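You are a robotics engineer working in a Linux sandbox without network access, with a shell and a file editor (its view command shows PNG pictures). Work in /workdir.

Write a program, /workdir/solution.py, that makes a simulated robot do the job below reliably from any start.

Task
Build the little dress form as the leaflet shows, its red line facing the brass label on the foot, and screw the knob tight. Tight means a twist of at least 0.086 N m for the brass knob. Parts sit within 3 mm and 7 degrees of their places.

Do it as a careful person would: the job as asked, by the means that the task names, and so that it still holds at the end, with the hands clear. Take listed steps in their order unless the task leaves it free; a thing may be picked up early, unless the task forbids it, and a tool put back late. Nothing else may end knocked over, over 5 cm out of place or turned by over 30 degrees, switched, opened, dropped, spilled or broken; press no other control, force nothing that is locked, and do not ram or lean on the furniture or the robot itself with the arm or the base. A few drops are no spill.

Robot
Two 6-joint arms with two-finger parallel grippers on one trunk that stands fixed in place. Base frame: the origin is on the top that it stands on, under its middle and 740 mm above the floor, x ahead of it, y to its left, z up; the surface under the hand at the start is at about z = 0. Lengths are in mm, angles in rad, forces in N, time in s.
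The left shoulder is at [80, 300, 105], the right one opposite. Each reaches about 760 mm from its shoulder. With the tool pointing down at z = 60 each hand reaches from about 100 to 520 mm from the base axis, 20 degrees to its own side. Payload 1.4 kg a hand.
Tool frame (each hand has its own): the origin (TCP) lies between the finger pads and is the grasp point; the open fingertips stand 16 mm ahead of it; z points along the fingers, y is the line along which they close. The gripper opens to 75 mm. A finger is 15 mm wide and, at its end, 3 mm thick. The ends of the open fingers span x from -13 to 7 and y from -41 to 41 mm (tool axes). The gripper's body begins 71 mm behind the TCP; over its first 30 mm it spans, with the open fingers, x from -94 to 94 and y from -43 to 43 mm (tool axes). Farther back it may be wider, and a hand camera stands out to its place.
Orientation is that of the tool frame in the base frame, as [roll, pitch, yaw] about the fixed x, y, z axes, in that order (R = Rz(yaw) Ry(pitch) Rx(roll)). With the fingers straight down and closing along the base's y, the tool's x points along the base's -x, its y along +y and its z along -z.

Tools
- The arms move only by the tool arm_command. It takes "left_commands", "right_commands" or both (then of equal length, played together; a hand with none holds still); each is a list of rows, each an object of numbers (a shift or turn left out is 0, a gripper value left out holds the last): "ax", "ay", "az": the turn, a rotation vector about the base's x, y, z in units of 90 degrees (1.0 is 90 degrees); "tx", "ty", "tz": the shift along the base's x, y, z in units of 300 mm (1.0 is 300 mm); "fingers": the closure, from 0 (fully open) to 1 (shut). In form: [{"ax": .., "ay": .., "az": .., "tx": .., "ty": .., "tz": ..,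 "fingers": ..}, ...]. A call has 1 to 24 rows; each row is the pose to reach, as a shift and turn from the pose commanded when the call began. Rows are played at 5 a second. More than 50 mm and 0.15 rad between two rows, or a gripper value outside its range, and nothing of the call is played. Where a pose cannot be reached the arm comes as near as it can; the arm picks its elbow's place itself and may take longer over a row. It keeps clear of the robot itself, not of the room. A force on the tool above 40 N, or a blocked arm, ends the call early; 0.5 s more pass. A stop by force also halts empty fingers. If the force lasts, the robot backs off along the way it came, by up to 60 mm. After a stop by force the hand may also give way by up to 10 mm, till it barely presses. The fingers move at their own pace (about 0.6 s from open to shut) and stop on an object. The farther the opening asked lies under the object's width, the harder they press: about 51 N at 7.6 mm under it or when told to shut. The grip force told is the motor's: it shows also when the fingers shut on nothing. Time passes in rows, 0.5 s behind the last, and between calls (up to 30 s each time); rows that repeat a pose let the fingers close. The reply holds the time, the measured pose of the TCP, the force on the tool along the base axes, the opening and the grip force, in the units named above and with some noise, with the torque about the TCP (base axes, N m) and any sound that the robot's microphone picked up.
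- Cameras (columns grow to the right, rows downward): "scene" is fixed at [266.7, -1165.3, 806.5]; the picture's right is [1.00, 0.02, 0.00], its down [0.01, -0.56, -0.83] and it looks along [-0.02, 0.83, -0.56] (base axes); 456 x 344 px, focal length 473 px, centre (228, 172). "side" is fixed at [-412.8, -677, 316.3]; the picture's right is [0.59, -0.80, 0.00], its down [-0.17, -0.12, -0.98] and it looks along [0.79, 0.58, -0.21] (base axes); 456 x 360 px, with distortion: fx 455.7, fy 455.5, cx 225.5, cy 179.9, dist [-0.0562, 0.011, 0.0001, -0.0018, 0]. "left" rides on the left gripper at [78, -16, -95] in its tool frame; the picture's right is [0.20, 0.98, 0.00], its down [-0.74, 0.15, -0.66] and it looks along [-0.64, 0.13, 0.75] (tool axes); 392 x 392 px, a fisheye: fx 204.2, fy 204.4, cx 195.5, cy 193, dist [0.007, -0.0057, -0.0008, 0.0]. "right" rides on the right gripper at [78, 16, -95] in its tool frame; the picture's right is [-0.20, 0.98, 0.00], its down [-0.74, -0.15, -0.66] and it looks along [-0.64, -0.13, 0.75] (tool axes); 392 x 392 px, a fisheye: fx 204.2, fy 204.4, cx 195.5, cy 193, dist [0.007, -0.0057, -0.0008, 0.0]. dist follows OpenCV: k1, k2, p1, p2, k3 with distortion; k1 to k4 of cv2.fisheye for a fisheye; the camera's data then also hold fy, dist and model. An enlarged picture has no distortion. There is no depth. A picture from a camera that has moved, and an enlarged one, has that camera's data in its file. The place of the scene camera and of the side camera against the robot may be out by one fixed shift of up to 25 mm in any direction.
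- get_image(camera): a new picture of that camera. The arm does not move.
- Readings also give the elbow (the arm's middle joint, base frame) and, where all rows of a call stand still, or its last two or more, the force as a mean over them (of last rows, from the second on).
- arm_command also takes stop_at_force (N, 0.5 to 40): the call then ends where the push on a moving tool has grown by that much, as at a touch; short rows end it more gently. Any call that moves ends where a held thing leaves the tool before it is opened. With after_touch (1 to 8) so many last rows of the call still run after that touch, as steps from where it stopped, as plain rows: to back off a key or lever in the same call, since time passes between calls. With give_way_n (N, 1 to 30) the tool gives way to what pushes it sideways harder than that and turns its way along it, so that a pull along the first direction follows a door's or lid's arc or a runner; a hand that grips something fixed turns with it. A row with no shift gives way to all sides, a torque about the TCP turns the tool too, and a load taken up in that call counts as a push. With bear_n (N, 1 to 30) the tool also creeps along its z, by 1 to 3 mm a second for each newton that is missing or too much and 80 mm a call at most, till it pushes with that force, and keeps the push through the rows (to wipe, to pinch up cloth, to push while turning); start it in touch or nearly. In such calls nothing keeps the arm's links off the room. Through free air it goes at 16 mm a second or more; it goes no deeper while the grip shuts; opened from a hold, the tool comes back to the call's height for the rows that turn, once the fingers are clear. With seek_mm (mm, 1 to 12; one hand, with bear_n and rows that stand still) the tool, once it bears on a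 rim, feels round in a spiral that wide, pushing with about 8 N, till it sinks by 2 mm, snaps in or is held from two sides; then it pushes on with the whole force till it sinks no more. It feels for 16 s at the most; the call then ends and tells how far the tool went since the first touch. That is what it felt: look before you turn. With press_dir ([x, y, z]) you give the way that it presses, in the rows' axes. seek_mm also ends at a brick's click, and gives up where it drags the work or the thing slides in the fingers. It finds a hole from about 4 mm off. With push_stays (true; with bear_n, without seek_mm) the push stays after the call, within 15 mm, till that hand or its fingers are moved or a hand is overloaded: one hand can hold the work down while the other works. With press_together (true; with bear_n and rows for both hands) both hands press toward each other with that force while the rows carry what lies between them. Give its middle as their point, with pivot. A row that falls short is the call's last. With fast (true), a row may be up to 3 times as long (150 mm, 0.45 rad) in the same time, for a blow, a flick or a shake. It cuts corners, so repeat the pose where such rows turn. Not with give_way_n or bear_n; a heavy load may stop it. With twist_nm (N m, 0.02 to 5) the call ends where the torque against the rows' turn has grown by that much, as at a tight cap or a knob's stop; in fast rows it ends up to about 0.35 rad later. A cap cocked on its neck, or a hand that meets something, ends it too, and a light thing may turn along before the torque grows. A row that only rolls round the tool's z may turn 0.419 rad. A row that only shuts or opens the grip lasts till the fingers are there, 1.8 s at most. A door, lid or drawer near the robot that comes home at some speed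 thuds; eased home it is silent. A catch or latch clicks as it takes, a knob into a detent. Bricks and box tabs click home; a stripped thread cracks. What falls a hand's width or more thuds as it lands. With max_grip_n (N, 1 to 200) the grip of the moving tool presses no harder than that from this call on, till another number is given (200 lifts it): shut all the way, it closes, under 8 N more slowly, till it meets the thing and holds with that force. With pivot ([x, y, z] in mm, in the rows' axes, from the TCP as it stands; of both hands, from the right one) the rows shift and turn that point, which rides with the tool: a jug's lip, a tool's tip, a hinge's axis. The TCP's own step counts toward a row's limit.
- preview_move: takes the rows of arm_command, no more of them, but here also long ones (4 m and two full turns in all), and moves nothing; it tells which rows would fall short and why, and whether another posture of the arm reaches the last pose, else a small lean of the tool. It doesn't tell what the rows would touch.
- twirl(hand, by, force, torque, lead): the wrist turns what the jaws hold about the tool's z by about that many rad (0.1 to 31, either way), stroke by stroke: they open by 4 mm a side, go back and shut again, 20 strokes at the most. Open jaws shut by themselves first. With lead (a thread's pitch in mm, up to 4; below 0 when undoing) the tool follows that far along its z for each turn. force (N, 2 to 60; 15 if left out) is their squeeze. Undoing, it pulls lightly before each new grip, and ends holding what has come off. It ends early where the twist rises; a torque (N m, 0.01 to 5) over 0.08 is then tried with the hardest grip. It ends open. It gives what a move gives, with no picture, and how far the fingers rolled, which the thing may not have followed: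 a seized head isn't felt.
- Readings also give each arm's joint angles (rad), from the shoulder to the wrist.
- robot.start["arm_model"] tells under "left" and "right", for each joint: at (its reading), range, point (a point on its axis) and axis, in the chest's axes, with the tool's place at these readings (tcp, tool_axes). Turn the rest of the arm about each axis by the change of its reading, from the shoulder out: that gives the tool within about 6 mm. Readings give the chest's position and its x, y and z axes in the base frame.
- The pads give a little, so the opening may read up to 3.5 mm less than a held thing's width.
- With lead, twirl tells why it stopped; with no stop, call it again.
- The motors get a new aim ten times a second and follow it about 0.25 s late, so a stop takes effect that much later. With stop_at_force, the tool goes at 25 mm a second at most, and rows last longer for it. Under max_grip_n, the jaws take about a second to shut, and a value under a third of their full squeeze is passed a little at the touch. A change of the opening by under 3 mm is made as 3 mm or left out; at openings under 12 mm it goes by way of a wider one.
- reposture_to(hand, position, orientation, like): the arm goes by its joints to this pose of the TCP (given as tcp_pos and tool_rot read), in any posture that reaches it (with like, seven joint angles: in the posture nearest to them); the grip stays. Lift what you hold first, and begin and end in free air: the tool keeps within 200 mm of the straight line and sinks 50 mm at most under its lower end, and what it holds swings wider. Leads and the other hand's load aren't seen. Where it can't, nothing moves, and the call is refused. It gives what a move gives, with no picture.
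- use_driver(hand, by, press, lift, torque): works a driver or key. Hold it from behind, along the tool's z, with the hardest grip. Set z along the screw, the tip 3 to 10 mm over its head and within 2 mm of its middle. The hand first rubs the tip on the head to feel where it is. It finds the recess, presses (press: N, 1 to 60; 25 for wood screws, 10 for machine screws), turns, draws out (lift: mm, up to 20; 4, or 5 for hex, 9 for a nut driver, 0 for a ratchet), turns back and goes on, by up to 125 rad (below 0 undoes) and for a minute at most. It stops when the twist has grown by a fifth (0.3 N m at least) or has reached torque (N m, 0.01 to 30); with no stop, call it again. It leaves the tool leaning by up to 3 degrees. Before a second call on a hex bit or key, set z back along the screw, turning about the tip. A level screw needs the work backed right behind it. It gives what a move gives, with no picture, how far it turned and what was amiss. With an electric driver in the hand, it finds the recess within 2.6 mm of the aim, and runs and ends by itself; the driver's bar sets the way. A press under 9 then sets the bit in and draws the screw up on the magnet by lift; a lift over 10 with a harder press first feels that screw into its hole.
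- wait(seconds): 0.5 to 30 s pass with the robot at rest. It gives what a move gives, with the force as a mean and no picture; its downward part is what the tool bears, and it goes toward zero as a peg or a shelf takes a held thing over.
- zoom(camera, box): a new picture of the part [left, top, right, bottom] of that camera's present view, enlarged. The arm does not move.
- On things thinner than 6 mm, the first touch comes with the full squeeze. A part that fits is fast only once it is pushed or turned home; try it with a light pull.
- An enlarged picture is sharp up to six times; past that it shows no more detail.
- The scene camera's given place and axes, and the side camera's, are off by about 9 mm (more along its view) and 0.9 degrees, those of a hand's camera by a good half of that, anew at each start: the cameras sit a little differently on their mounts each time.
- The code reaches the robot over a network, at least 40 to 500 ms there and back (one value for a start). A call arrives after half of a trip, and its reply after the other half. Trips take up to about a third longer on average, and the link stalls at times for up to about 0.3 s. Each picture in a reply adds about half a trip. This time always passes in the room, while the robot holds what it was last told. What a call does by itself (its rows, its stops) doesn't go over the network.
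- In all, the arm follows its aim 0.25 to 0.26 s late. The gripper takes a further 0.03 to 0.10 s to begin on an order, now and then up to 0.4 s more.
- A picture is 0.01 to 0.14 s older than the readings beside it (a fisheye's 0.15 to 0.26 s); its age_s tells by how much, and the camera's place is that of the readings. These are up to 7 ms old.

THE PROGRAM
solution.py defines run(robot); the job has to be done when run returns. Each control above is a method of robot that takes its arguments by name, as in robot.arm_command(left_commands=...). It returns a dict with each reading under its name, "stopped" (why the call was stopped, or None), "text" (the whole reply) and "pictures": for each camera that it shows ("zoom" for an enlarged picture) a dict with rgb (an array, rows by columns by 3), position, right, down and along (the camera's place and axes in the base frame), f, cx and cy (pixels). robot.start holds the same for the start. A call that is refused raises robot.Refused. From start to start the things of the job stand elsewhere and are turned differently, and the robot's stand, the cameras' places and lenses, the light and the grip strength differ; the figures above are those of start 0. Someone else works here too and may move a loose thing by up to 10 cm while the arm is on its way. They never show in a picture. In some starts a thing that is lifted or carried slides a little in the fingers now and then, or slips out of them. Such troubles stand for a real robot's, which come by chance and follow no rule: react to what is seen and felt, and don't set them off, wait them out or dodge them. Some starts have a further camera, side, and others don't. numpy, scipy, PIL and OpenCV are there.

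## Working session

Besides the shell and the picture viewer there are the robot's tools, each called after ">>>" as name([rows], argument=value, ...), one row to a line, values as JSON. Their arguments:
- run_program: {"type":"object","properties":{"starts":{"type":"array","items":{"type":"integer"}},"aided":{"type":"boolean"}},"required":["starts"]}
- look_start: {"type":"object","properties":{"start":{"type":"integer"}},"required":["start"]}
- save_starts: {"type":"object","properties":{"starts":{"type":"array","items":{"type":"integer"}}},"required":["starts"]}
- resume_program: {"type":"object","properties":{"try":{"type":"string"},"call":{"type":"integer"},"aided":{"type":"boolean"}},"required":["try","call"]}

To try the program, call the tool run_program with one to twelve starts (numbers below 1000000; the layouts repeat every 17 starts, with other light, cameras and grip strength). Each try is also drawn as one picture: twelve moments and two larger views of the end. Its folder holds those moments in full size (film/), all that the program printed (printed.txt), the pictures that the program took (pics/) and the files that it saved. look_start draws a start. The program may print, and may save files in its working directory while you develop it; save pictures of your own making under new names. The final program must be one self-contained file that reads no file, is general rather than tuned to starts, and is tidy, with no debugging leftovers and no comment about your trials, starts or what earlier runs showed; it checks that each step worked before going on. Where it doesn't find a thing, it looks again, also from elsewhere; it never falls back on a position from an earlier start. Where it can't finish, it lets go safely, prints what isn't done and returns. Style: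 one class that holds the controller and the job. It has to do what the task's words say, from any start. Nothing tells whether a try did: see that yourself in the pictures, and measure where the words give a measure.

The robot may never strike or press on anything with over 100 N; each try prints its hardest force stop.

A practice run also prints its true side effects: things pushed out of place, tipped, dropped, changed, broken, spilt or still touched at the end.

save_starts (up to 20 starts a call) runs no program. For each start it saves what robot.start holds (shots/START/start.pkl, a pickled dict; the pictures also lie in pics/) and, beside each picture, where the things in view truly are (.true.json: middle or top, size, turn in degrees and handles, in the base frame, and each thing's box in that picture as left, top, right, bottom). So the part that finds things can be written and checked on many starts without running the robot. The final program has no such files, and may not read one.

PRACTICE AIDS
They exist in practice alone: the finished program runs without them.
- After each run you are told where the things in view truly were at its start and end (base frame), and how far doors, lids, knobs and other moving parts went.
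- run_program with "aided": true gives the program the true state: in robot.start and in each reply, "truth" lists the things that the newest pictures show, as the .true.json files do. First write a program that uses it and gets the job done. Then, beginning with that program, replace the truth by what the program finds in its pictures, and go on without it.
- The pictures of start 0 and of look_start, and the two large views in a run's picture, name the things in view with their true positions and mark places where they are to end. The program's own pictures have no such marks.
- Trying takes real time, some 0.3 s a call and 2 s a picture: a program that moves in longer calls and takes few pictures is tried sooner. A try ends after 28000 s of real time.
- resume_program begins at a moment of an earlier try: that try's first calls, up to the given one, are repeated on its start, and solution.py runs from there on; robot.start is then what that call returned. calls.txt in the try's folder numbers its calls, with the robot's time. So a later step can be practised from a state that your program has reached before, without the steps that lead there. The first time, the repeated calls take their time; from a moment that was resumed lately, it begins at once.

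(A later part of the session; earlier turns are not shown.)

```bash
cd /workdir && cat src/d_core.py
```

```text
def hand_shapes():
    """The finger on the tool's +y side with its pad at y = 0, and the gripper's body."""
    return (loft([(z, a, b, b, x) for z, a, b, x in FINGER], 'black', oblong()),
            loft([(-200, 50, 40, 0, -44), (-62, 50, 46, 0, -44)], 'black', oblong()))


class Unfinished(Exception):
    """The job cannot go on; the message tells why."""


def require(condition, trouble):
    if not condition:
        raise Unfinished(trouble)


class DressForm:
    """Holds the robot's controller and does the job with it."""

    def __init__(self, robot):
        self.robot = robot
        self.reading = robot.start
        self.shapes = part_shapes()
        self.finger, self.palm = hand_shapes()
        self.random = np.random.default_rng(0)
        self.poses = {}  # in the base frame, or in the tool's frame while held
        self.holder = {}
        self.rested = {}  # where each part lay before it was last picked up
        self.hints = {}  # where to seek a lost part first
        self.upset = set()  # the parts that may have fallen over
        self.unread = set()  # the sections whose front is not certain yet
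        self.built = ['foot']
        self.cards = [(440, -900, 900)]  # (x of the front edge, lowest y, highest y) of what stands at the far side
        self.wall = 600  # y of the wall on the left
        self.slots = {name: slice(54 + 6 * i, 60 + 6 * i) for i, name in enumerate(ORDER)}
        self.cov = np.zeros((54 + 6 * len(ORDER),) * 2)
        self.arms = {}
        for i, hand in enumerate(SIDES):
            angles = self.read_angles(hand) - JOINT_PLAY
            self.arms[hand] = Record(errors=ARM_MEAN.copy(), slot=slice(27 * i, 27 * i + 27), angles=angles,
                                     goal=angles, aim=angles, heading=np.ones(6), table=None,
                                     lag=np.outer([-1, 1], JOINT_LAG + JOINT_PLAY))
            self.cov[self.arms[hand].slot, self.arms[hand].slot] = np.diag(ARM_SPREAD ** 2)
            # The readings are zeroed in the home posture: there the fingertips are where they are read.
            tool, jacobian = self.tool(hand)
            miss = (tool_at(hand, angles) - tool)[:3, 3] @ tool[:3, :3]
            self.update(jacobian[:3], np.eye(3), miss)

    # ------------------------------------------------------------ the belief

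    def tool(self, hand, camera=False):
        """Where a tool (or its camera) truly is, and how that depends on the filter's state."""
        arm = self.arms[hand]
        nudges = ARM_SPREAD * 1e-3
        errors = arm.errors + np.vstack([0 * nudges, np.diag(nudges)])
        frames = true_tool(hand, arm.angles, errors)
        if camera:
            frames = frames @ true_mount(hand, errors)
        jacobian = np.zeros((6, len(self.cov)))
        jacobian[:, arm.slot] = step_of(inverse(frames[0]) @ frames[1:]).T / nudges
        return frames[0], jacobian

    def part(self, name):
        """Where a part is in the base frame, and how that depends on the filter's state."""
        own = np.eye(len(self.cov))[self.slots[name]]
        if name not in self.holder:
            return self.poses[name], own
        tool, jacobian = self.tool(self.holder[name])
        return tool @ self.poses[name], own + adjoint(inverse(self.poses[name])) @ jacobian

    def update(self, jacobian, information, pull):
        """A Kalman step for a measurement in information form."""
        cross = self.cov @ jacobian.T
        gain = cross @ inverse(np.eye(len(pull)) + information @ jacobian @ cross)
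        change = gain @ pull
        self.cov -= gain @ information @ cross.T
        self.cov = (self.cov + self.cov.T) / 2
        for arm in self.arms.values():
            arm.errors += change[arm.slot]
        for name in self.poses:
            self.poses[name] = self.poses[name] @ pose(change[self.slots[name]])

    def believe(self, name, frame, spread, jacobian=None):
        """Sets a part's pose anew; with a jacobian it shares the errors of what it was derived from."""
        slot = self.slots[name]
        jacobian = np.zeros((6, len(self.cov))) if jacobian is None else jacobian
        rows = jacobian @ self.cov
        self.cov[slot], self.cov[:, slot] = rows, rows.T
        self.cov[slot, slot] = rows @ jacobian.T + np.diag(np.square(spread))
        self.poses[name] = frame

    def doubt(self, name, spread):
        """Allows for a shift of a part, which takes along those that are built on it."""
        root = np.zeros((len(self.cov), 6))
        for moved in self.built[self.built.index(name):] if name in self.built else [name]:
            root[self.slots[moved]] = adjoint(inverse(self.poses[moved]) @ self.poses[name]) * spread
        self.cov += root @ root.T

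    def angles_to(self, hand, tool):
        """The readings at which the tool truly has these poses."""
        errors = self.arms[hand].errors
        angles = angles_for(hand, inverse(stand_of(hand, errors)) @ tool @ inverse(pose(errors[WOBBLE])))
        return angles - bent_by(errors, angles - bent_by(errors, angles))

    # ------------------------------------------------------------ moving

    def read_angles(self, hand):
        tool = at(*self.reading[hand + '_tcp_pos'])
        tool[:3, :3] = Rotation.from_euler('xyz', self.reading[hand + '_tool_rot']).as_matrix()
        joints = np.array(self.reading[hand + '_joint angles'])[[0, 1, 3, 4, 5, 6]]
        return joints + np.nan_to_num(angles_for(hand, tool) - joints).clip(-0.005, 0.005) / 2

    def gap(self, hand):
        return self.reading[hand + '_finger_gap']

    def take_reading(self, reply):
        self.reading = reply
        for hand, arm in self.arms.items():
            angles = self.read_angles(hand) - JOINT_PLAY * arm.heading
            moved = np.abs(angles - arm.angles).max()
            arm.angles = angles
            if moved > 0:
                keep = 0.8 * np.exp(-moved / 0.3)
                index = np.arange(len(self.cov))[arm.slot][WOBBLE]
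                arm.errors[WOBBLE] *= keep
                self.cov[index] *= keep
                self.cov[:, index] *= keep
                self.cov[index, index] += (1 - keep ** 2) * ARM_SPREAD[WOBBLE] ** 2

    def send(self, hand, aims, fingers=None, **options):
        """Plays joint aims as rows, one each; returns whether they all were reached."""
        arm = self.arms[hand]
        for first in range(0, len(aims), 21):
            start, frames = tool_at(hand, arm.aim), tool_at(hand, np.array(aims[first:first + 21]))
            steps = np.c_[(frames - start)[:, :3, 3] / 300, step_of(frames @ inverse(start))[:, 3:] / (90 * DEG)]
            rows = [dict(zip(('tx', 'ty', 'tz', 'ax', 'ay', 'az'), step.tolist())) for step in steps]
            if fingers is not None:
                for row in rows:
                    row['fingers'] = float(fingers)
            self.take_reading(self.robot.arm_command(**{hand + '_commands': rows}, **options))
            arm.aim = aims[first + len(rows) - 1]
            if self.reading['stopped'] or any(words in self.reading['text'] for words in ('out of reach', 'leant on')):
                self.regain(hand)
                return False
        return True

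    def regain(self, hand):
        """Makes the arm's command known again, as it is lost when a call ends early."""
        arm = self.arms[hand]
        arm.aim = arm.goal = arm.angles.clip(JOINT_LOW + 0.01, JOINT_HIGH - 0.01)
        tool = tool_at(hand, arm.aim)
        try:
            self.take_reading(self.robot.reposture_to(
                hand=hand, position=tool[:3, 3].tolist(), like=np.insert(arm.aim, 2, 0).tolist(),
                orientation=Rotation.from_matrix(tool[:3, :3]).as_euler('xyz').tolist()))
        except self.robot.Refused:
            pass

    def follow(self, hand, path, pace=40.0, rest=1, learn=0.6, **options):
        """Moves through joint angles at `pace` mm a row, aiming ahead of each joint by its friction."""
        arm = self.arms[hand]
        begin, aims = arm.goal, [arm.aim]
        for goal in self.between(hand, [arm.goal, *path], pace)[1:]:
            arm.heading = np.where((arm.goal - goal) * arm.heading > 0.0015, -arm.heading, arm.heading)
            arm.goal = np.where((goal - arm.goal) * arm.heading > 0, goal, arm.goal)
            aim = arm.goal + np.where(arm.heading > 0, arm.lag[1], arm.lag[0])
            aims.append(aim.clip(JOINT_LOW + 0.005, JOINT_HIGH - 0.005))
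        aims = self.between(hand, aims, 47)[1:]
        if not self.send(hand, aims + aims[-1:] * rest, **options):
            return False
        if learn:
            miss = (arm.goal - arm.angles).clip(-0.012, 0.012)
            shared = min(0.6, np.abs(arm.goal - begin).max() / 0.4)
            arm.lag += learn * miss * np.where(np.outer([-1, 1], arm.heading) > 0, 1, shared)
            middle, width = arm.lag.mean(0), np.ptp(arm.lag, axis=0).clip(JOINT_LAG, 4 * JOINT_LAG)
            arm.lag = middle.clip(-0.03, 0.03) + np.outer([-0.5, 0.5], width)
            arm.goal = arm.goal - miss
        return True

    @staticmethod
    def between(hand, path, pace):
        """The path with enough joint angles put in for steps of at most `pace` mm."""
        dense = [path[0]]
        for a, b in zip(path, path[1:]):
            frames = tool_at(hand, np.linspace(a, b, 9))
            steps = step_of(inverse(frames[:-1]) @ frames[1:])
            length = 8 * np.linalg.norm(steps.reshape(-1, 2, 3) * [[1], [330]], axis=2).max()
            dense += list(np.linspace(a, b, int(length / pace) + 2)[1:])
        return dense

    def line_to(self, hand, tool):
        """Joint angles along the straight way from where the tool is meant to be to that pose."""
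        start = true_tool(hand, self.arms[hand].goal, self.arms[hand].errors)
        step = step_of(inverse(start) @ tool)
        count = int(max(np.linalg.norm(step[:3]) / 15, np.linalg.norm(step[3:]) / 0.08)) + 1
        return self.angles_to(hand, start @ pose(np.linspace(0 * step, step, count + 1)[1:]))

    def press(self, hand, direction, rows, force):
        """Lets the tool creep straight on, about 3 mm a row, till it pushes with that force; returns how far it went."""
        arm, start = self.arms[hand], self.tool(hand)[0]
        ends = tool_at(hand, self.angles_to(hand, at(*np.outer(direction, [0, 10])) @ start))[:, :3, 3]
        way = unit(ends[1] - ends[0])
        whole = self.send(hand, [arm.aim] * rows, bear_n=force, press_dir=way.tolist())
        went = (self.tool(hand)[0] - start)[:3, 3] @ direction
        if whole:
            arm.aim, arm.goal = angles_for(hand, at(*went * way) @ tool_at(hand, arm.aim)), arm.angles
        return went

    def set_jaws(self, hand, gap, force=200):
        rows = 3 if force > 100 else 7 if force > 8 else 14
        return self.send(hand, [self.arms[hand].aim] * rows, np.clip(1 - gap / OPEN_GAP, 0, 1), max_grip_n=force)

    # ------------------------------------------------------------ looking

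    def picture(self, hand, points=None):
        """A picture from a hand's camera: all of its view, or enlarged around points in the base frame."""
        arm = self.arms[hand]
        if points is None:
            data = self.robot.get_image(camera=hand)['pictures'][hand]
        else:
            pixels = project(arm.lens, carry(inverse(self.tool(hand, True)[0]), points))
            low, high = pixels.min(0).clip(0, arm.lens.size), pixels.max(0).clip(0, arm.lens.size)
            half = np.clip((high - low).max() / 2 + 5, 33, 130)
            middle = ((low + high) / 2).clip(half, arm.lens.size - half)
            data = self.robot.zoom(camera=hand, box=[*(middle - half).tolist(), *(middle + half).tolist()])
            data = data['pictures']['zoom']
        return as_picture(data, arm.table)

    def blockers(self, hand, skip=None):
        """The solids that may hide things from a camera, each with its pose in the camera's frame."""
        back = inverse(self.tool(hand, True)[0])
        found = [(self.finger, back @ self.tool(h)[0] @ at(y=side * self.gap(h) / 2) @ np.diag([1, side, 1, 1]), 1.2)
                 for h in SIDES for side in (1, -1)] + [(self.palm, back @ self.tool(h)[0], 1.2) for h in SIDES]
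        skipped = [id(solid) for solid in self.shapes.get(skip, ())]
        for name in self.poses:
            frame = back @ self.part(name)[0]
            found += [(solid, frame, 0.3) for solid in self.shapes[name] if id(solid) not in skipped]
        return [(solid, inverse(frame), grow) for solid, frame, grow in found]

    @staticmethod
    def unblocked(points, blockers):
        free = points[:, 2] > 15
        for solid, back, grow in blockers:
            free &= ~hides(solid, back[:3, 3], carry(back, points), grow)
        return free

    def edges(self, name, frame, picture, blockers, count):
        """About `count` samples of a part's visible edges, for its pose in the camera's frame."""
        eye, solids = inverse(frame)[:3, 3], self.shapes[name]
        spacing = 9 * max(solid.radius for solid in solids) / np.linalg.norm(eye) / count
        for _ in range(2):
            found = []
            for solid in solids:
                samples = edge_samples(solid, eye, max(spacing, 1.5 / picture.focal[0]))
                free = np.ones(len(samples['point']), bool)
                for other in solids:
                    if other is not solid:
                        free &= ~hides(other, eye, samples['point'])
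                found.append({key: value[free] for key, value in samples.items()})
            found = {key: np.concatenate([f[key] for f in found]) for key in found[0]}
            seen = carry(frame, found['point'])
            free = shows(picture, project(picture, seen), 5)
            free[free] = self.unblocked(seen[free], blockers)
            if not 2 < free.sum() < count / 2:
                break
            spacing *= max(0.2, free.sum() / count)
        if free.sum() < 12:
            return None
        edges = Record(**{key: value[free] for key, value in found.items()}, share=free.mean())
        edges.pixel = project(picture, seen[free])
        slopes = np.stack([project(picture, seen[free] + 0.01 * axis) - edges.pixel for axis in frame[:3, :3].T], -1)
        normal = unit((slopes @ edges.along[..., None])[..., 0])[:, ::-1] * [1, -1]
        gradient = (normal[:, None] @ slopes)[:, 0] * 100
        sign = np.where((gradient * edges.outward).sum(1) < 0, -1, 1)[:, None]
        edges.normal = normal * sign
        edges.jacobian = np.c_[gradient, np.cross(edges.point, gradient)] * sign
        return edges

    def search(self, name, frame, cov, picture, blockers, tries=600):
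        """The likeliest change of a part's pose by its colours alone, with its score from 0 to 1."""
        edges = self.edges(name, frame, picture, blockers, 70)
        if edges is None:
            return np.zeros(6), 0.0
        size = np.ptp(edges.pixel, axis=0).max()
        values, vectors = np.linalg.eigh(cov)
        root = vectors * np.sqrt(values.clip(0))
        mean, scatter = np.zeros(6), 1.3 * np.eye(6)
        for width in (0.09, 0.05, 0.03):
            draws = mean + self.random.normal(size=(tries, 6)) @ scatter
            draws[0] = mean
            pixels = project(picture, carry(frame @ pose(draws @ root.T), edges.point)).swapaxes(0, 1)
            step = max(1.3, width * size) * edges.normal[:, None]
            inside, outside = sample(picture.colour, pixels - step), sample(picture.colour, pixels + step)
            beyond = np.where((edges.outer < 0)[:, None], 1 - likeness(outside, edges.inner),
                              likeness(outside, edges.outer))
            scores = (likeness(inside, edges.inner) * (0.3 + 0.7 * beyond)).mean(0)
            best = np.argsort(0.002 * (draws ** 2).sum(1) - scores)[:max(8, tries // 30)]
            mean = draws[best[0]]
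            scatter = np.linalg.cholesky(np.cov(draws[best].T) * 0.7 + 1e-6 * np.eye(6)).T
        return root @ mean, scores[best[0]]

    def match(self, name, frame, cov, picture, blockers, change):
        """Fits a part's edges to a picture, starting from a change of its pose."""
        scale = 1.0 if picture.lens is None else 0.6
        for reach, blur in ((9, 3.5), (5, 1.8), (4, 1.1)):
            edges = self.edges(name, frame @ pose(change), picture, blockers, 260)
            if edges is None:
                return None
            offsets, scores = find_edges(picture, edges, max(3, int(reach * scale)))
            blur, start, rows = max(0.8, blur * scale), change, np.arange(len(offsets))
            for _ in range(4):
                moved = edges.jacobian @ (change - start)
                weights = scores * np.exp(-0.5 * ((offsets - moved[:, None]) / blur) ** 2)
                best = weights.argmax(1)
                trust = weights[rows, best] / (weights.sum(1) + 0.08)
                weighted = edges.jacobian.T * trust / (2 * blur ** 2)
                information = weighted @ edges.jacobian
                pull = weighted @ (offsets[rows, best] + edges.jacobian @ start)
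                change = cov @ np.linalg.solve(np.eye(6) + information @ cov, pull)
        sight = unit(edges.point.mean(0) - inverse(frame)[:3, 3])
        size = np.linalg.norm(edges.pixel.std(0) / picture.focal)
        return Record(change=change, information=information, pull=pull, edges=edges, trust=trust,
                      quality=(trust > 0.4).mean(), share=edges.share, depth=np.r_[sight, 0, 0, 0] * SIZE_SPREAD / size)

    def in_view(self, name, hand):
        """A part's pose in a camera's frame, and how that depends on the filter's state."""
        (camera, of_camera), (part, of_part) = self.tool(hand, True), self.part(name)
        frame = inverse(camera) @ part
        return frame, of_part - adjoint(inverse(frame)) @ of_camera

    def leeway(self, name):
        """How far a part may have been shifted unnoticed."""
        if name in self.holder:
            return 4 * IN_JAWS
        return ON_STACK if name in self.built[1:] else on_table(self.poses[name], 4, 0.08)

    def measure(self, name, hand, picture, least=0.55, fine=False, shape=None):
        """Measures a part in a picture: True if it is there, False if not, and None if it is hidden.

        A fine measurement does not reckon with an unnoticed shift, and `shape` may name a piece of the part.
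        """
        frame, jacobian = self.in_view(name, hand)
        shape = shape or name
        cov, blockers = jacobian @ self.cov @ jacobian.T, self.blockers(hand, shape)
        edges = self.edges(shape, frame, picture, blockers, 70)
        if edges is None:
            return None
        unsure = np.sqrt(np.median(((edges.jacobian @ cov) * edges.jacobian).sum(1)))
        if shape == name and edges.share < (0.2 if unsure > 3 else 0.05):
            return None

        def best_fit(cov, searches):
            starts = [np.zeros(6)] + [self.search(shape, frame, cov, picture, blockers)[0] for _ in range(searches)]
            fits = [self.match(shape, frame, cov, picture, blockers, start) for start in starts]
            return max(filter(None, fits), key=lambda fit: fit.quality, default=Record(quality=0))

        fit = best_fit(cov, int(unsure > 1.2))
        if fit.quality < 0.85 and edges.share > 0.15 and not fine:
            shifted = best_fit(cov + np.diag(self.leeway(name) ** 2), 2)
            if shifted.quality > max(fit.quality + 0.13, least + 0.15):
                self.doubt(name, self.leeway(name))
                fit = shifted
        if fit.quality < least:
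            return False if edges.share > 0.25 else None
        self.absorb(fit, jacobian)
        return True

    def absorb(self, fit, jacobian):
        soften = inverse(np.eye(6) + fit.information @ (np.diag(SHAPE_SPREAD ** 2) + np.outer(fit.depth, fit.depth)))
        self.update(jacobian, soften @ fit.information, soften @ fit.pull)

    def look_at(self, hand, names, points=None, fine=False):
        """Measures parts in one enlarged picture, which shows these points or else the whole parts."""
        if points is None:
            points = np.vstack([self.corners(name) for name in names])
        picture = self.picture(hand, points)
        return [self.measure(name, hand, picture, fine=fine) for name in names]

    def corners(self, name, margin=4):
        points = np.vstack([solid.points for solid in self.shapes[name]])
        box = np.meshgrid(*zip(points.min(0) - margin, points.max(0) + margin))
        return carry(self.part(name)[0], np.stack(box, -1).reshape(-1, 3))
```

```bash
cd /workdir && cat src/e_plan.py
```

```text
    # ------------------------------------------------------------ finding free ways

    @staticmethod
    def other(hand):
        return 'left' if hand == 'right' else 'right'

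    def joint_room(self, hand, angles):
        """How far the joints are from their ends, and the elbow from being stretched.

        Where the arm truly reaches farther than it reads, it is stretched sooner and its readings go astray.
        """
        x, y, z = self.arms[hand].errors[STAND][:3]
        bearing, lean = -SIDES[hand] * angles[..., 0], angles[..., 1] + angles[..., 2] / 2 - 0.12
        farther = (x * np.cos(bearing) + y * np.sin(bearing)) * np.sin(lean) + z * np.cos(lean)
        bend = angles[..., 2] - 0.3 - np.sqrt(np.maximum(farther, 0) / 60)
        room = np.minimum(angles - JOINT_LOW, JOINT_HIGH - angles).min(-1)
        return np.nan_to_num(np.minimum(room, 0.3 * bend), nan=-9)

    def true_angles(self, hand, angles):
        """The angles that the joints truly have at these readings."""
        true = angles_for(hand, true_tool(hand, angles, self.arms[hand].errors))
        return np.where(np.isnan(true), angles, true)

    def balls(self, hand, angles, gap=OPEN_GAP, loaded=True):
        """Where the balls of an arm, and of what it holds, truly are at these readings."""
        load = [np.c_[carry(self.poses[name], balls[:, :3]), balls[:, 3]] for name, holder in self.holder.items()
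                if holder == hand and loaded for balls in map(filling, self.shapes[name])]
        return arm_balls(hand, self.true_angles(hand, angles), gap, load)

    def clearance(self, hand, angles, gap=OPEN_GAP, near=None, moved=None, partner=None):
        """How far an arm stays from everything, for (n, 6) readings.

        `near` lists parts that the fingers are about to work on: they may then come close to those and
        to the table.  `moved` is a part to leave out, and `partner` the other arm's posture.
        """
        other = self.other(hand)
        read, radii = arm_balls(hand, angles, gap)
        least = np.min([ball_gaps(read[:, 11:], radii[11:], BODY_BALLS[:, :3], BODY_BALLS[:, 3]),
                        ball_gaps(read[:, 16:], radii[16:], read[:, 2:6], radii[2:6]),
                        200 * (0.45 - np.abs(self.true_angles(hand, angles) - angles).max(-1))], 0)
        middles, radii = self.balls(hand, angles, gap, near is None)
        middles, radii = middles[:, 4:], radii[4:]
        beside = self.balls(other, self.arms[other].angles if partner is None else partner)
        least = np.min([least, ball_gaps(middles, radii, *beside) - 8,
                        ball_gaps(middles, radii, BODY_BALLS[:, :3], BODY_BALLS[:, 3])], 0)
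        allowed = np.zeros(len(radii))
        if near is not None:
            allowed[-2 * len(FINGER_BALLS):] = 12
        floor = 90 if self.missing() and self.tool(hand)[0][2, 3] > 140 else 0
        gaps = np.minimum(middles[..., 2] + allowed - floor, self.wall - middles[..., 1])
        for front, low, high in self.cards:
            ahead = np.maximum(0.94 * (front - middles[..., 0]) + 0.34 * middles[..., 2], middles[..., 2] - 275)
            aside = np.abs(middles[..., 1] - (low + high) / 2) - (high - low) / 2
            gaps = np.minimum(gaps, corner_distance(ahead, aside) + allowed)
        for name, frame in self.poses.items():
            if name == moved or name in self.holder:
                continue
            close = ((middles - frame[:3, 3]) ** 2).sum(-1) < 170 ** 2
            local = carry(inverse(frame), middles[close])
            distance = np.min([distance_to(solid, local) for solid in self.shapes[name]], 0)
            if near is not None and name in near:
                distance += np.broadcast_to(allowed, close.shape)[close]
            elif near is None and name in self.built:
                distance -= 8  # the stack topples at a touch
            gaps[close] = np.minimum(gaps[close], distance)
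        return np.minimum(least, (gaps - radii).min(-1))

    def route(self, hand, goal):
        """Joint angles that lead to the goal through free air, or None."""
        start, gap = self.arms[hand].goal, self.gap(hand)
        ends = self.clearance(hand, np.array([start, goal]), gap)

        def free(a, b):
            """Whether the straight ways from the postures a to b are free; near the ends they may be tight."""
            way = a[..., None, :] + np.linspace(0, 1, 22)[:, None] * (b - a)[..., None, :]
            needed = np.minimum(16, np.min([end - 1.5 + 25 * np.linalg.norm(way - angles, axis=-1)
                                            for end, angles in zip(ends, (start, goal))], 0))
            return (self.clearance(hand, way.reshape(-1, 6), gap).reshape(needed.shape) > needed).all(-1)

        if free(start, goal):
            return [goal]
        for spread in (0.15, 0.3, 0.5, 0.8):
            share = self.random.choice([0, 0.2, 0.5, 0.8, 1], (90, 1))
            stops = start + share * (goal - start) + spread * (self.random.normal(size=(90, 6)) - [0, 0.7, 0.5, 0, 0, 0])
            stops = stops[self.joint_room(hand, stops) > 0.03]
            stops = stops[self.clearance(hand, stops, gap) > 16]
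            if not len(stops):
                continue
            first, last = stops[free(start, stops)], stops[free(stops, goal)]
            ways = sorted(([a, b, goal] for a in first for b in last),
                          key=lambda way: np.linalg.norm(np.diff([start] + way, axis=0), axis=1).sum())
            for way in ways[:25]:
                if free(way[0], way[1]):
                    return way
        return None

    def move(self, hand, goal, pace=40.0):
        way = self.route(hand, goal) if self.joint_room(hand, goal) > 0.01 else None
        if way is None or not self.follow(hand, way, pace, rest=2):
            return False
        arrived = np.linalg.norm((tool_at(hand, self.arms[hand].angles) - tool_at(hand, goal))[:3, 3]) < 25
        if not arrived:
            self.regain(hand)
        return arrived

    def rise(self, hand, tool):
        """Moves to a pose, raised over all that stands on the table if the arm reaches that high with ease."""
        goals = self.angles_to(hand, at(z=np.maximum(0, np.array([150, 115, 0]) - tool[2, 3])) @ tool)
        return any(self.move(hand, goal) for goal in goals[self.joint_room(hand, goals) > [0.03, 0.03, 0]])

    def travel(self, hand, goal):
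        """Moves to these readings; a low tool goes up first if it has far to go."""
        tool = self.tool(hand)[0]
        if tool[2, 3] < 130 and np.linalg.norm((tool_at(hand, goal) - tool)[:2, 3]) > 70:
            self.rise(hand, tool)
        return self.move(hand, goal)

    def approach(self, hand, tool):
        """Travels to a pose from high above it, after a look whether anything has been moved."""
        if self.tool(hand)[0][2, 3] < 130:
            self.rise(hand, self.tool(hand)[0])
        return (self.rise(hand, tool) and self.review(hand, self.picture(hand))
                and self.move(hand, self.angles_to(hand, tool), 22))

    def glide(self, hand, tool, pace=15.0, **options):
        """Moves the tool straight to a pose nearby."""
        way = self.line_to(hand, tool)
        return self.joint_room(hand, way).min() > 0.005 and self.follow(hand, way, pace, **options)

    def park(self, hand):
        return np.abs(self.arms[hand].goal - PARKED).max() < 0.01 or self.travel(hand, PARKED)

    def settle(self, hand, tool, learn):
        """Comes down onto a pose with every joint arriving from one side, which makes friction repeatable."""
        goal, above = self.angles_to(hand, at(z=[0, 6]) @ tool)
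        heading = np.where(np.abs(goal - above) > 0.001, np.sign(goal - above), self.arms[hand].heading)
        back = goal - heading * np.maximum(np.abs(goal - above), 0.009)
        return self.joint_room(hand, goal) > 0.005 and self.follow(hand, [back, back, goal], 6, learn=learn)

    def rate(self, hand, tools, lifts, gaps, curl=None, **options):
        """From 0 to 1: how well an arm can take these tool poses, each withdrawn by each of the lifts."""
        angles = self.angles_to(hand, withdrawn(tools[..., None, :, :], np.array(lifts), curl))
        score = ((self.joint_room(hand, angles).min(-1) - 0.03) / 0.15).clip(0, 1)
        gaps = np.broadcast_to(gaps, score.shape)
        for gap in np.unique(gaps):
            for i in range(len(lifts)):
                able = np.argwhere((score > 0) & (gaps == gap))
                for first in range(0, len(able), 400):
                    some = tuple(able[first:first + 400].T)
                    free = self.clearance(hand, angles[some][:, i], gap, partner=PARKED, **options)
                    score[some] = np.minimum(score[some], ((free - 1) / 10).clip(0, 1))
        return score * (1 - 0.05 * np.nan_to_num(np.abs(angles[..., 0, 4:] - JOINT_ZERO[4:]).sum(-1)))

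    def take_view(self, hand, points, slopes, distances, prefer, partners=()):
        """Brings a hand's camera to where it has a free sight of all the points; false if there is no such place.

        It looks down and stands off within the limits `slopes` and `distances`.  `prefer` scores (n, 3) unit
        directions toward the camera, and `partners` are postures that the other arm is yet to take.
        """
        arm, other = self.arms[hand], self.other(hand)
        limits = np.array([(-np.pi, np.pi), np.radians(slopes), distances, (-2, 2), (-0.6, 0.6), (0, 0.35)])
        bearing, slope, distance, roll, aside, raised = self.random.uniform(*limits.T, (20000, 6)).T
        sights = at(*points.mean(0)) @ pointing(bearing, 90 * DEG - slope) @ at(z=-distance, yaw=roll)
        eyes = sights @ at(roll=aside, pitch=raised)
        tools = eyes @ at(*np.negative(CAMERA_MOUNT[hand][:3]))
        angles = self.angles_to(hand, tools)
        score = (prefer(-sights[:, :3, 2]) - distance / 500 - 0.15 * np.abs(aside) - 0.05 * np.abs(roll)
                 - 0.04 * np.abs(np.nan_to_num(angles) - arm.goal).max(1))
        able = np.flatnonzero(self.joint_room(hand, angles) > 0.06)
        shown = shows(arm.lens, project(arm.lens, carry(inverse(tools[able] @ pose(CAMERA_MOUNT[hand])), points)), 15)
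        seen = carry(inverse(eyes[able]), points)
        able = able[(shown & (seen[..., 0] > -0.5 * seen[..., 2])).all(1)]  # the fingers hide what lies lower
        able = able[np.argsort(-score[able])]
        middles, radii = (part[:-2 * len(FINGER_BALLS)] for part in self.balls(other, self.arms[other].angles, loaded=False))
        for point in points:
            line = eyes[able, None, :3, 3] + np.linspace(0, 0.85, 12)[:, None] * (point - eyes[able, None, :3, 3])
            able = able[ball_gaps(line, np.linspace(0, 10, 12), middles, radii) > 0]
        for first in range(0, len(able), 150):
            some = able[first:first + 150]
            free = np.min([self.clearance(hand, angles[some], partner=partner) for partner in (None, *partners)], 0) > 22
            if free.any() and self.travel(hand, angles[some[free.argmax()]]):
                return True
        return False

    # ------------------------------------------------------------ choosing grasps

    @staticmethod
    def grasps(name):
        """The ways to grip a part: the tool's poses in its frame, the widths, and how good they are for placing it."""
        z, y, width = GRIP[name]
        tilts = np.arange(-177, 181, 3 if name in ROUND else 6)
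        heights = np.interp(np.abs(tilts), [70, 110], [z, z if name == 'knob' else HEIGHT[name] - z])
        holds = [(z, y, width, yaw, tilt, 1) for yaw in ([0] if name in ROUND else [0, 180]) for z, tilt in zip(heights, tilts)]
        if name == 'shoulder':
            holds += [(55, 0, 5.5, yaw, tilt, 0.55) for yaw in range(0, 360, 30) for tilt in range(-45, 112, 6)]
        elif name in KEYED:
            holds += [(HEIGHT[name] + 11.5, 0, 21.9 if yaw % 180 else 11.9, yaw, tilt, 0.7)
                      for yaw in range(0, 360, 90) for tilt in range(-51, 88, 6)]
        z, y, widths, yaw, tilt, worth = np.array(holds, float).T
        worth *= np.select([tilt < -45, tilt > 85], [0.55, 0.7], 1) * (1 - 0.002 * np.abs(tilt - (70 if name == 'knob' else 33)))
        tools = at(y=y, z=z) @ pointing(yaw * DEG, tilt * DEG)
        back = (tilt > -55) & (tilt < -25)  # with the very tips, for a part that is hard to reach
        short = np.where(z > HEIGHT[name], 10 * (widths > 6), 0).clip(5)
        tips = (at(short * np.cos(yaw * DEG), short * np.sin(yaw * DEG)) @ tools)[back]
        tools, widths, worth = np.vstack([tools, tips]), np.r_[widths, widths[back]], np.r_[worth, worth[back] / 4]
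        if name in KEYED:  # by top and underside, beside the tenon: for one that lies on its side
            x, y, turn, roll = np.reshape(np.meshgrid([-20, 20], [-8, 8], np.arange(0, 121, 15) * DEG, [-1, 1]), (4, -1))
            yaw = np.arctan2(-y * np.sin(turn), -x * 0.4 * np.cos(turn))
            flat = at(x, y, HEIGHT[name] / 2) @ pointing(yaw, 90 * DEG) @ at(yaw=roll * 90 * DEG)
            tools, widths, worth = np.vstack([tools, flat]), np.r_[widths, 0 * x + HEIGHT[name]], np.r_[worth, 0 * x]
        return Record(tools=tools @ at(z=-9), widths=widths, worth=worth)

    @staticmethod
    def spins(name, frame):
        """The turns about its own axis that leave a part the same, and the jaws level."""
        if name not in ROUND:
            return np.array([0, np.pi] if name == 'plate' else [0])
        if abs(frame[2, 2]) < 0.8:
            return np.arctan2(frame[2, 1], frame[2, 0]) + np.array([0, np.pi])
        return np.arange(0, 360, 15) * DEG

    def seat(self, name):
        """Where a part belongs, with the height of its peg's tip above that."""
        peg = PEG[name]
        height = sum(HEIGHT[n] for n in ORDER[ORDER.index(peg):ORDER.index(name)])
        return self.poses[peg] @ at(z=height), PEG_TIP[peg] - height

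    def rate_grasps(self, hand, name, frames, tools, widths, on_stack=False):
        """For each of (n, 4, 4) places of a part and each grasp: the score and the best spin."""
        spins = self.spins(name, frames[0])
        lifts = [0, self.seat(name)[1] + ARRIVAL[-1]] if on_stack else [0, HOVER / 2, HOVER]
        curl = None if on_stack else curl_for(name, frames[0])
        score = self.rate(hand, frames[:, None, None] @ at(yaw=spins)[:, None] @ tools, lifts, opening(widths),
                          curl, near=self.built[-2:] + [PEG[name]], moved=name)
        return score.max(1), spins[score.argmax(1)]

    def rate_placing(self, hand, name):
        """The score of each grasp for setting a part on the stack; none is of use before its turn."""
        grasps = self.grasps(name)
        if name != ORDER[len(self.built)]:
            return 0 * grasps.worth
        return self.rate_grasps(hand, name, self.seat(name)[0][None], grasps.tools, grasps.widths, True)[0][0]

    def room_at(self, name, spots):
        """How far spots are from the other parts on the table."""
        return np.min([distance_to(self.shapes[n][0], carry(inverse(frame), np.atleast_2d(spots)))
                       for n, frame in self.poses.items() if n != name and n not in self.holder], 0)

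    def free_places(self, name, lying=False):
        """Poses in which a part may be set down on the table, the roomiest first."""
        spots = np.stack(np.meshgrid(np.arange(210, 451, 30), np.arange(-450, 451, 30), 15), -1).reshape(-1, 3)
        room = np.minimum(self.room_at(name, spots), 90 - np.hypot(spots[:, 0] - 330, spots[:, 1] / 3) / 10)
        chosen = []
        for i in np.argsort(-room):
            if room[i] > 58 and len(chosen) < 8 and all(np.linalg.norm(spots[i] - spot) > 85 for spot in chosen):
                chosen.append(spots[i])
        rests = resting_poses(name, self.shapes[name], TIPS[name][0] * lying)
        return np.array([at(*spot[:2]) @ rest for spot in chosen for rest in rests]).reshape(-1, 4, 4)

    def plan(self, name):
        """The best next carry of a part: to the stack, to a place from where that is possible, or to the other hand.

        A part whose turn has not come can only go to a free place.
        """
        grasps, frame, due = self.grasps(name), self.poses[name], name == ORDER[len(self.built)]
        take, give, plans = {}, {hand: self.rate_placing(hand, name) for hand in SIDES}, []

        def propose(way, score, hand, k, place=np.eye(4)):
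            spin = at(yaw=take[hand][1][0, k])
            plans.append(Record(name=name, way=way, score=score, hand=hand, grip=spin @ grasps.tools[k],
                                width=grasps.widths[k], place=place @ inverse(spin)))

        for hand in SIDES:
            take[hand] = self.rate_grasps(hand, name, frame[None], grasps.tools, grasps.widths)
            score = np.minimum(take[hand][0][0], give[hand]) * grasps.worth
            propose('stack', score.max(), hand, score.argmax())
            score = take[hand][0][0] * np.where(np.isin(grasps.widths, [GRIP[name][2], HEIGHT[name]]), 1, 0.3)
            propose('hand', due * (0.03 + 0.07 * give[self.other(hand)].max()) * score.max(), hand, score.argmax())
        places = self.free_places(name, name == 'knob' and tilt_of(frame) > 0.5)
        direct = max(plan.score for plan in plans if plan.way == 'stack')
        if direct < 0.5 and len(places):
            def through(hand, ends):
                """The score of each place with the best grasp that also suits the other end of the way."""
                ks = np.flatnonzero(ends > 0)
                ks = ks[np.argsort(-ends[ks] * grasps.worth[ks])][:40]
                if not len(ks):
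                    return np.zeros((3, len(places)))
                score, turns = self.rate_grasps(hand, name, places, grasps.tools[ks], grasps.widths[ks])
                score = np.minimum(score, ends[ks]) * grasps.worth[ks]
                best = score.argmax(1)
                return score.max(1), ks[best], turns[range(len(places)), best]

            onward = np.max([through(hand, give[hand])[0] for hand in SIDES], 0) if due else 1
            for hand in SIDES:
                first, ks, turns = through(hand, take[hand][0][0])
                score = 0.75 * np.minimum(first, onward) ** 0.8 * np.maximum(first, onward) ** 0.2 * (onward > 1.3 * direct)
                i = score.argmax()
                propose('table', score[i], hand, int(ks[i]), places[i] @ at(yaw=turns[i]))
        best = max(plans, key=lambda plan: plan.score)
        return best if best.score > 0 else None

    def second_grasps(self, name):
        """The grasps of a held part that leave room between the hands.

        Those that suit the stack are worth most, and next those with which it can be set down upright.
        """
        giver, grasps = self.holder[name], self.grasps(name)
        spins = self.spins(name, np.eye(4))
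        grips = (at(yaw=spins)[:, None] @ grasps.tools).reshape(-1, 4, 4)
        widths, room = np.tile(grasps.widths, len(spins)), np.full(len(grips), 9.0)
        for width in np.unique(widths):
            some, held = widths == width, self.gap(giver)
            for gaps, back in (((opening(width), held), 20), ((opening(width), held), 0), ((width, opening(held)), 0),
                               ((width, held), 0)):
                taking, giving = map(hand_balls, (self.other(giver), giver), gaps)
                radii = [balls[:, 3] + 8 * (balls[:, 3] > 11) for balls in (taking, giving)]
                middles = carry(self.poses[name] @ grips[some] @ at(z=-back), taking[:, :3])
                room[some] = np.minimum(room[some], ball_gaps(middles, radii[0], giving[:, :3], radii[1]))
        onward = np.tile(self.rate_placing(self.other(giver), name) * grasps.worth, len(spins))
        worth = room * np.maximum(4 * onward, np.where(tilt_of(grips) > 140 * DEG, 1, 0.1))
        return grips[room > 2], widths[room > 2], worth[room > 2], onward[room > 2] > 0.1

    def meeting(self, name):
        """Where and how the free hand can best take a held part in the air, or None."""
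        giver, (grips, widths, worth, onward) = self.holder[name], self.second_grasps(name)
        taker = self.other(giver)
        limits = np.array([(230, 420), (-200, 200), (150, 340), (-2.2, 0.6), (0.2, 2.2), (-np.pi, np.pi)])
        x, y, z, yaw, tilt, roll = self.random.uniform(*limits.T, (6000, 6)).T
        offers = at(x, y, z) @ pointing(yaw * SIDES[giver], tilt) @ at(yaw=roll)
        offers = offers[np.hypot(*(offers[:, :2, 3] - self.poses['foot'][:2, 3]).T) > 130]
        offers = offers[self.rate(giver, offers, [-15, 0, 35], OPEN_GAP, curl=0) > 0.6][:400]
        ks = np.argsort(-worth * self.random.uniform(size=len(worth)))[:100]
        tools = (offers @ self.poses[name])[:, None] @ grips[ks]
        scores = self.rate(taker, tools, [0, 70], OPEN_GAP, curl=0).clip(max=0.7) * worth[ks] * (600 - offers[:, 2:3, 3])
        for i, j in np.argwhere(scores > 0)[np.argsort(-scores[scores > 0])]:
            offer = self.angles_to(giver, offers[i])
            links = [part[:11] for part in self.balls(giver, offer)]
            if ball_gaps(*self.balls(taker, self.angles_to(taker, tools[i, j])), *links) > 20:
                return Record(offer=offer, grip=grips[ks[j]], width=widths[ks[j]], onward=onward[ks[j]])
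        return None
```

```bash
cd /workdir && cat src/f_find.py
```

```text
    # ------------------------------------------------------------ finding the parts

    def loose(self):
        """The parts that stand on the table by themselves."""
        return [name for name in ORDER if name not in self.built[1:] and name not in self.holder]

    def missing(self):
        return [name for name in self.loose() if name not in self.poses]

    def past_robot(self, hand, points):
        """Which points in the base frame no link of the robot hides from a hand's camera."""
        eye, other = self.tool(hand, True)[0][:3, 3], self.other(hand)
        own = [part[:11] for part in self.balls(hand, self.arms[hand].angles)]
        middles, radii = (np.concatenate(group) for group in zip(
            own, self.balls(other, self.arms[other].angles, loaded=False), (BODY_BALLS[:, :3], BODY_BALLS[:, 3])))
        ray = points - eye
        along = (unit(ray) @ (middles - eye).T).clip(0, np.linalg.norm(ray, axis=1)[:, None])
        square = ((middles - eye) ** 2).sum(1) - 2 * along * (unit(ray) @ (middles - eye).T) + along ** 2
        return (square > radii ** 2).all(1)

    def open_table(self, hand, picture):
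        """A mask of the pixels that look down at the table past the robot and the known parts."""
        camera = self.tool(hand, True)[0]
        pixels = np.stack(np.meshgrid(*[np.arange(0.5, size, 2) for size in picture.size]), -1)
        sight = rays(picture, pixels.reshape(-1, 2))
        drop = -sight @ camera[2, :3]
        free = (drop > 0.3) & shows(picture, pixels, 1).ravel()
        points = sight[free] * (camera[2, 3] / drop[free])[:, None]
        free[free] = self.unblocked(points, self.blockers(hand)) & self.past_robot(hand, carry(camera, points))
        mask = cv2.resize(free.reshape(pixels.shape[:2]).astype(np.float32), picture.size.tolist())
        return cv2.erode(mask, np.ones((3, 3)))

    def candidates(self, hand, picture):
        """Spots where a missing part's paint shows amid the table's: (score, name, x, y), the best first."""
        camera, mask, found = self.tool(hand, True)[0], self.open_table(hand, picture), []
        near = np.hypot(np.linalg.norm(CELLS - camera[:2, 3], axis=-1), camera[2, 3]) < 500
        table = likeness(picture.colour, PAINT['table'], 5)
        for name in self.missing():
            paint, height, inner, outer = MARKS[name]
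            paints = [paint, 'cream'] if name in self.upset and name in SECTIONS else [paint]
            painted = np.max([likeness(picture.colour, PAINT[paint]) for paint in paints], 0)
            layers = np.dstack([painted * (1 - table) * mask, table * mask, mask])
            own, bare, seen = from_above(picture, camera, layers, height)
            own, bare, seen = ring_mean(own, 0, inner), ring_mean(bare, outer, outer + 12), ring_mean(seen, outer, outer + 12)
            bare /= seen + 0.01
            score = own * np.minimum(bare, 0.8) * (near & (own > 0.45) & (seen > 0.4))
            peaks = (score > 0) & (score == cv2.dilate(score, np.ones((15, 15))))
            peaks &= bare > (0.6 if len(self.missing()) > 2 else 0.4)
            found += sorted(((score[i, j], name, *CELLS[i, j]) for i, j in np.argwhere(peaks)), reverse=True)[:3]
        return sorted(found, reverse=True)

    def fit_anew(self, name, spot, hand, picture):
        """The best fit of a part that rests on the table near a spot; after a fall it may lie or lean anyhow."""
        blockers, upset = self.blockers(hand), name in self.upset

        def trial(seed, leaning):
            slack = leaning * np.array([3, 3, 3, 0.15, 0.15, 0.15])
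            self.believe(name, seed, on_table(seed, 6, 0.2) + slack)
            frame, jacobian = self.in_view(name, hand)
            del self.poses[name]
            return Record(name=name, seed=seed, slack=slack, frame=frame, cov=jacobian @ self.cov @ jacobian.T)

        def judged(t, change):
            t.fit = self.match(name, t.frame, t.cov, picture, blockers, change)
            t.quality = t.fit.quality - 0.04 * t.slack.any() if t.fit and t.fit.share > 0.7 else 0
            if name == 'foot' and t.quality and not self.label_shown(t.frame @ pose(t.fit.change), picture, blockers):
                t.quality *= 0.8
            return t

        results = []
        for tip in [0] + TIPS[name] * (upset or name == 'knob'):
            trials = [trial(at(*spot) @ rest, upset) for rest in resting_poses(name, self.shapes[name], tip)]
            found = [(t, *self.search(name, t.frame, t.cov, picture, blockers, 400)) for t in trials]
            for t, change, _ in sorted(found, key=lambda f: -f[2])[:4]:
                results += [judged(trial(t.seed, leaning), change) for leaning in {False, upset}]
        # On its head a keyed part has only an outline to match, which an upright one matches as well.
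        return max(results, key=lambda t: t.quality + 0.1 * (name in KEYED and tilt_of(t.seed) < 0.1))

    def colours_on(self, solid, faces, across, frame, picture, blockers, squareness):
        """The colours along strips through those of a solid's faces that the camera sees squarely enough."""
        points = carry(frame, solid.centres[faces, None] + np.outer(across, [1, 0, 0]))
        middles = points[:, len(across) // 2]
        facing = -(solid.normals[faces] @ frame[:3, :3].T * unit(middles)).sum(1)
        seen = (facing > squareness) & shows(picture, project(picture, middles))
        for i in (0, len(across) // 2, -1):
            seen &= self.unblocked(points[:, i], blockers)
        return sample(picture.colour, project(picture, points))[seen]

    def label_shown(self, frame, picture, blockers):
        """Whether the brass label lies where this pose of the foot has it."""
        colours = self.colours_on(self.shapes['foot'][2], [-1], np.arange(-20, 21, 5), frame, picture, blockers, 0.2)
        return likeness(colours, PAINT['label']).sum() > 5.4

    def front_shown(self, name, hand, picture):
        """1 if the red line is on the side where a section's pose has it, -1 if it is not, and 0 if that is unclear."""
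        solid, frame, blockers = self.shapes[name][0], self.in_view(name, hand)[0], self.blockers(hand, name)
        line = np.flatnonzero((solid.paints == PAINT['red']) & (np.roll(solid.paints, 1) == PAINT['cream']))
        votes = []
        for side, faces in ((1, line), (-1, line - 20)):
            strips = self.colours_on(solid, faces, np.arange(-7, 8), frame, picture, blockers, 0.55)
            cream = (likeness(strips, PAINT['cream'], 16) > 0.5).sum(1)
            contrast = np.sort(strips[..., 2])[:, 10] - strips[:, 3:12, 2].min(1)
            votes += [side] * ((contrast > 0.3) & (cream > 5)).sum() + [-side] * ((contrast < 0.2) & (cream > 12)).sum()
        return np.sign(sum(votes)) * (len(votes) > 1 and len(set(votes)) == 1)

    def examine(self, name):
        """Looks squarely at one of a section's long sides, to tell its front from its back by the red line."""
        frame = self.poses[name]
        points = (frame @ at(x=[-25, 25], z=10))[:, :3, 3]
        hands = sorted(SIDES, key=lambda hand: -SIDES[hand] * frame[1, 3])

        def squarely(toward):
            free = np.min([self.room_at(name, points.mean(0) + way * toward) for way in (45, 70, 100, 140)], 0) > 8
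            return 2 * np.abs(toward @ frame[:3, 1]).clip(max=0.9) + free + toward @ whim

        for attempt, hand in enumerate(hands * 5):
            whim = 0.06 * attempt * self.random.normal(size=3)
            self.park(self.other(hand))
            if not self.take_view(hand, points, (15, 85), (150, 330), squarely):
                continue
            self.doubt(name, on_table(frame, 1, 0.03))
            picture = self.picture(hand, self.corners(name))
            seen = self.measure(name, hand, picture)
            if seen is False:
                return self.lose(name)
            front = seen and self.front_shown(name, hand, picture)
            if front == -1:
                flip = at(y=2 * self.shapes[name][0].middle[1], yaw=np.pi)
                self.believe(name, self.poses[name] @ flip, on_table(frame, 1.5, 0.03), adjoint(flip) @ self.part(name)[1])
                self.measure(name, hand, picture)
            if front:
                return self.unread.discard(name)
        raise Unfinished(f'the red line of the {name} cannot be made out')

    def discover(self, hand, picture):
        """Looks closely at whatever may be a missing part, and takes it in if its shape is clear."""
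        spots = self.candidates(hand, picture)
        while spots:
            spot = np.array(spots[0][2:])
            here = [s for s in spots if np.hypot(*(s[2:] - spot)) < 32]
            spots = [s for s in spots if s not in here]
            here = [s for s in here if s[1] not in self.poses]
            if not here:
                continue
            box = np.meshgrid(*np.outer([1, 1], [-1, 1]) * (max(MARKS[s[1]][3] for s in here) + 5), [0, 45])
            close = self.picture(hand, np.stack(box, -1).reshape(-1, 3) + [*spot, 0])
            best = max((self.fit_anew(s[1], s[2:], hand, close) for s in here), key=lambda trial: trial.quality)
            if best.quality > 0.7:
                self.hints[best.name] = np.r_[spot, 0]
            if best.quality > 0.8:
                self.believe(best.name, best.seed, on_table(best.seed, 100, 1) + best.slack)
                self.absorb(best.fit, self.in_view(best.name, hand)[1])
                self.unread |= {best.name} & set(KEYED[1:])
                for name in self.built[1:] if best.name == 'foot' else ():
                    self.expect_seated(name)

    def review(self, hand, picture):
        """Checks the loose parts in a wide picture and seeks the missing ones; true if none had moved."""
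        eye, gone = self.tool(hand, True)[0][:3, 3], []
        distances = {name: np.linalg.norm(self.poses[name][:3, 3] - eye) for name in self.loose() if name in self.poses}
        for name in sorted(distances, key=lambda n: distances[n] / MARKS[n][3]):
            if (distances[name] < 500 and self.past_robot(hand, self.corners(name)).all()
                    and self.measure(name, hand, picture) is False):
                gone.append(name)
        gone = [name for name in gone if self.look_at(hand, [name], self.corners(name, 12))[0] is False]
        gone = [name for name in gone if name != 'foot' or len(self.built) < 4]
        for name in gone:
            self.lose(name)
        if self.missing():
            self.discover(hand, picture)
        return not gone

    def survey(self):
        """Looks over the whole table, which also calibrates the arms and shows where the cards stand."""
        views = []
        for hand, arm in self.arms.items():
            self.regain(hand)
            data = self.robot.get_image(camera=hand)['pictures'][hand]
            arm.table = np.median(log_colour(data['rgb'])[20:150, 60:330].reshape(-1, 3), 0)
            arm.lens = as_picture(data, arm.table)
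            self.glide(hand, at(x=-40, z=55) @ self.tool(hand)[0] @ at(pitch=-0.2))
        for hand, side in SIDES.items():
            for x, y, yaw, tilt in SURVEY:
                if self.travel(hand, angles_for(hand, at(x, y * side, 180) @ pointing(yaw * side * DEG, tilt * DEG))):
                    picture = self.picture(hand)
                    self.review(hand, picture)
                    views.append((hand, self.arms[hand].angles, picture, self.open_table(hand, picture)))
            self.park(hand)
        self.map_table(views)

    def map_table(self, views):
        """Finds the cards and the side wall: they hide the table's top in all the wide pictures."""
        layers = 0
        for hand, angles, picture, mask in views:
            camera = true_tool(hand, angles, self.arms[hand].errors) @ true_mount(hand, self.arms[hand].errors)
            layers += from_above(picture, camera, np.dstack([likeness(picture.colour, PAINT['table']) * mask, mask]), 0)
        hidden, xs, ys = layers[0] < 0.42 * layers[1], CELLS[:, 0, 0], CELLS[0, :, 1]
        beside = hidden[(xs > 60) & (xs < 420)].mean(0) > 0.7
        self.wall = ys[beside & (ys > 450)].min(initial=ys[-1])
        deep = cv2.erode(np.uint8(hidden), np.ones((150 // CELL, 1)), anchor=(0, 0)) > 0
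        fronts = np.where(deep & ~beside & (xs[:, None] > 380), xs[:, None], 999).min(0)
        self.cards = []
        for first, last in runs_of(fronts < 680):
            if last - first > 60 // CELL:
                fronts[first:last] = median_filter(fronts[first:last], 200 // CELL)  # a part may stand before a card
                pieces = np.array_split(np.arange(first, last), (last - first) * CELL // 100 + 1)
                self.cards += [(fronts[piece].min() - 5, ys[piece[0]] - 3, ys[piece[-1]] + 3) for piece in pieces]

    def find_missing(self):
        """Seeks each missing part near where it was last seen, then all over the table, from ever other sides."""
        for attempt in range(60):
            if not self.missing():
                return
            name = self.missing()[0]
            if attempt > 11 and len(self.built) > 1:
                self.upset.add(name)
            fell_on_stack = name == ORDER[len(self.built)] and attempt % 6 == 1
            hint = self.hints.get(name)
            if hint is None or attempt % 12 > 5:
                hint = self.random.uniform([100, -520, 0], [560, 520, 0])
            if fell_on_stack:
                points, limits = (self.seat(name)[0] @ at(z=[-20, 50]))[:, :3, 3], [(5, 40), (160, 320)]
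            else:
                points, limits = hint[None] * [1, 1, 0], [(42, 66), (240, 360)]
            side = unit(self.random.normal(size=3) * [1, 1, 0])
            for hand in sorted(SIDES, key=lambda h: -SIDES[h] * points[0, 1] + self.random.normal() * 100):
                self.park(self.other(hand))
                if self.take_view(hand, points, *limits, lambda toward: toward @ side):
                    if fell_on_stack:
                        self.seek_on_stack(name, [hand])
                    self.review(hand, self.picture(hand))
                    break
        require(not self.missing(), 'not found: ' + ', '.join(self.missing()))
```

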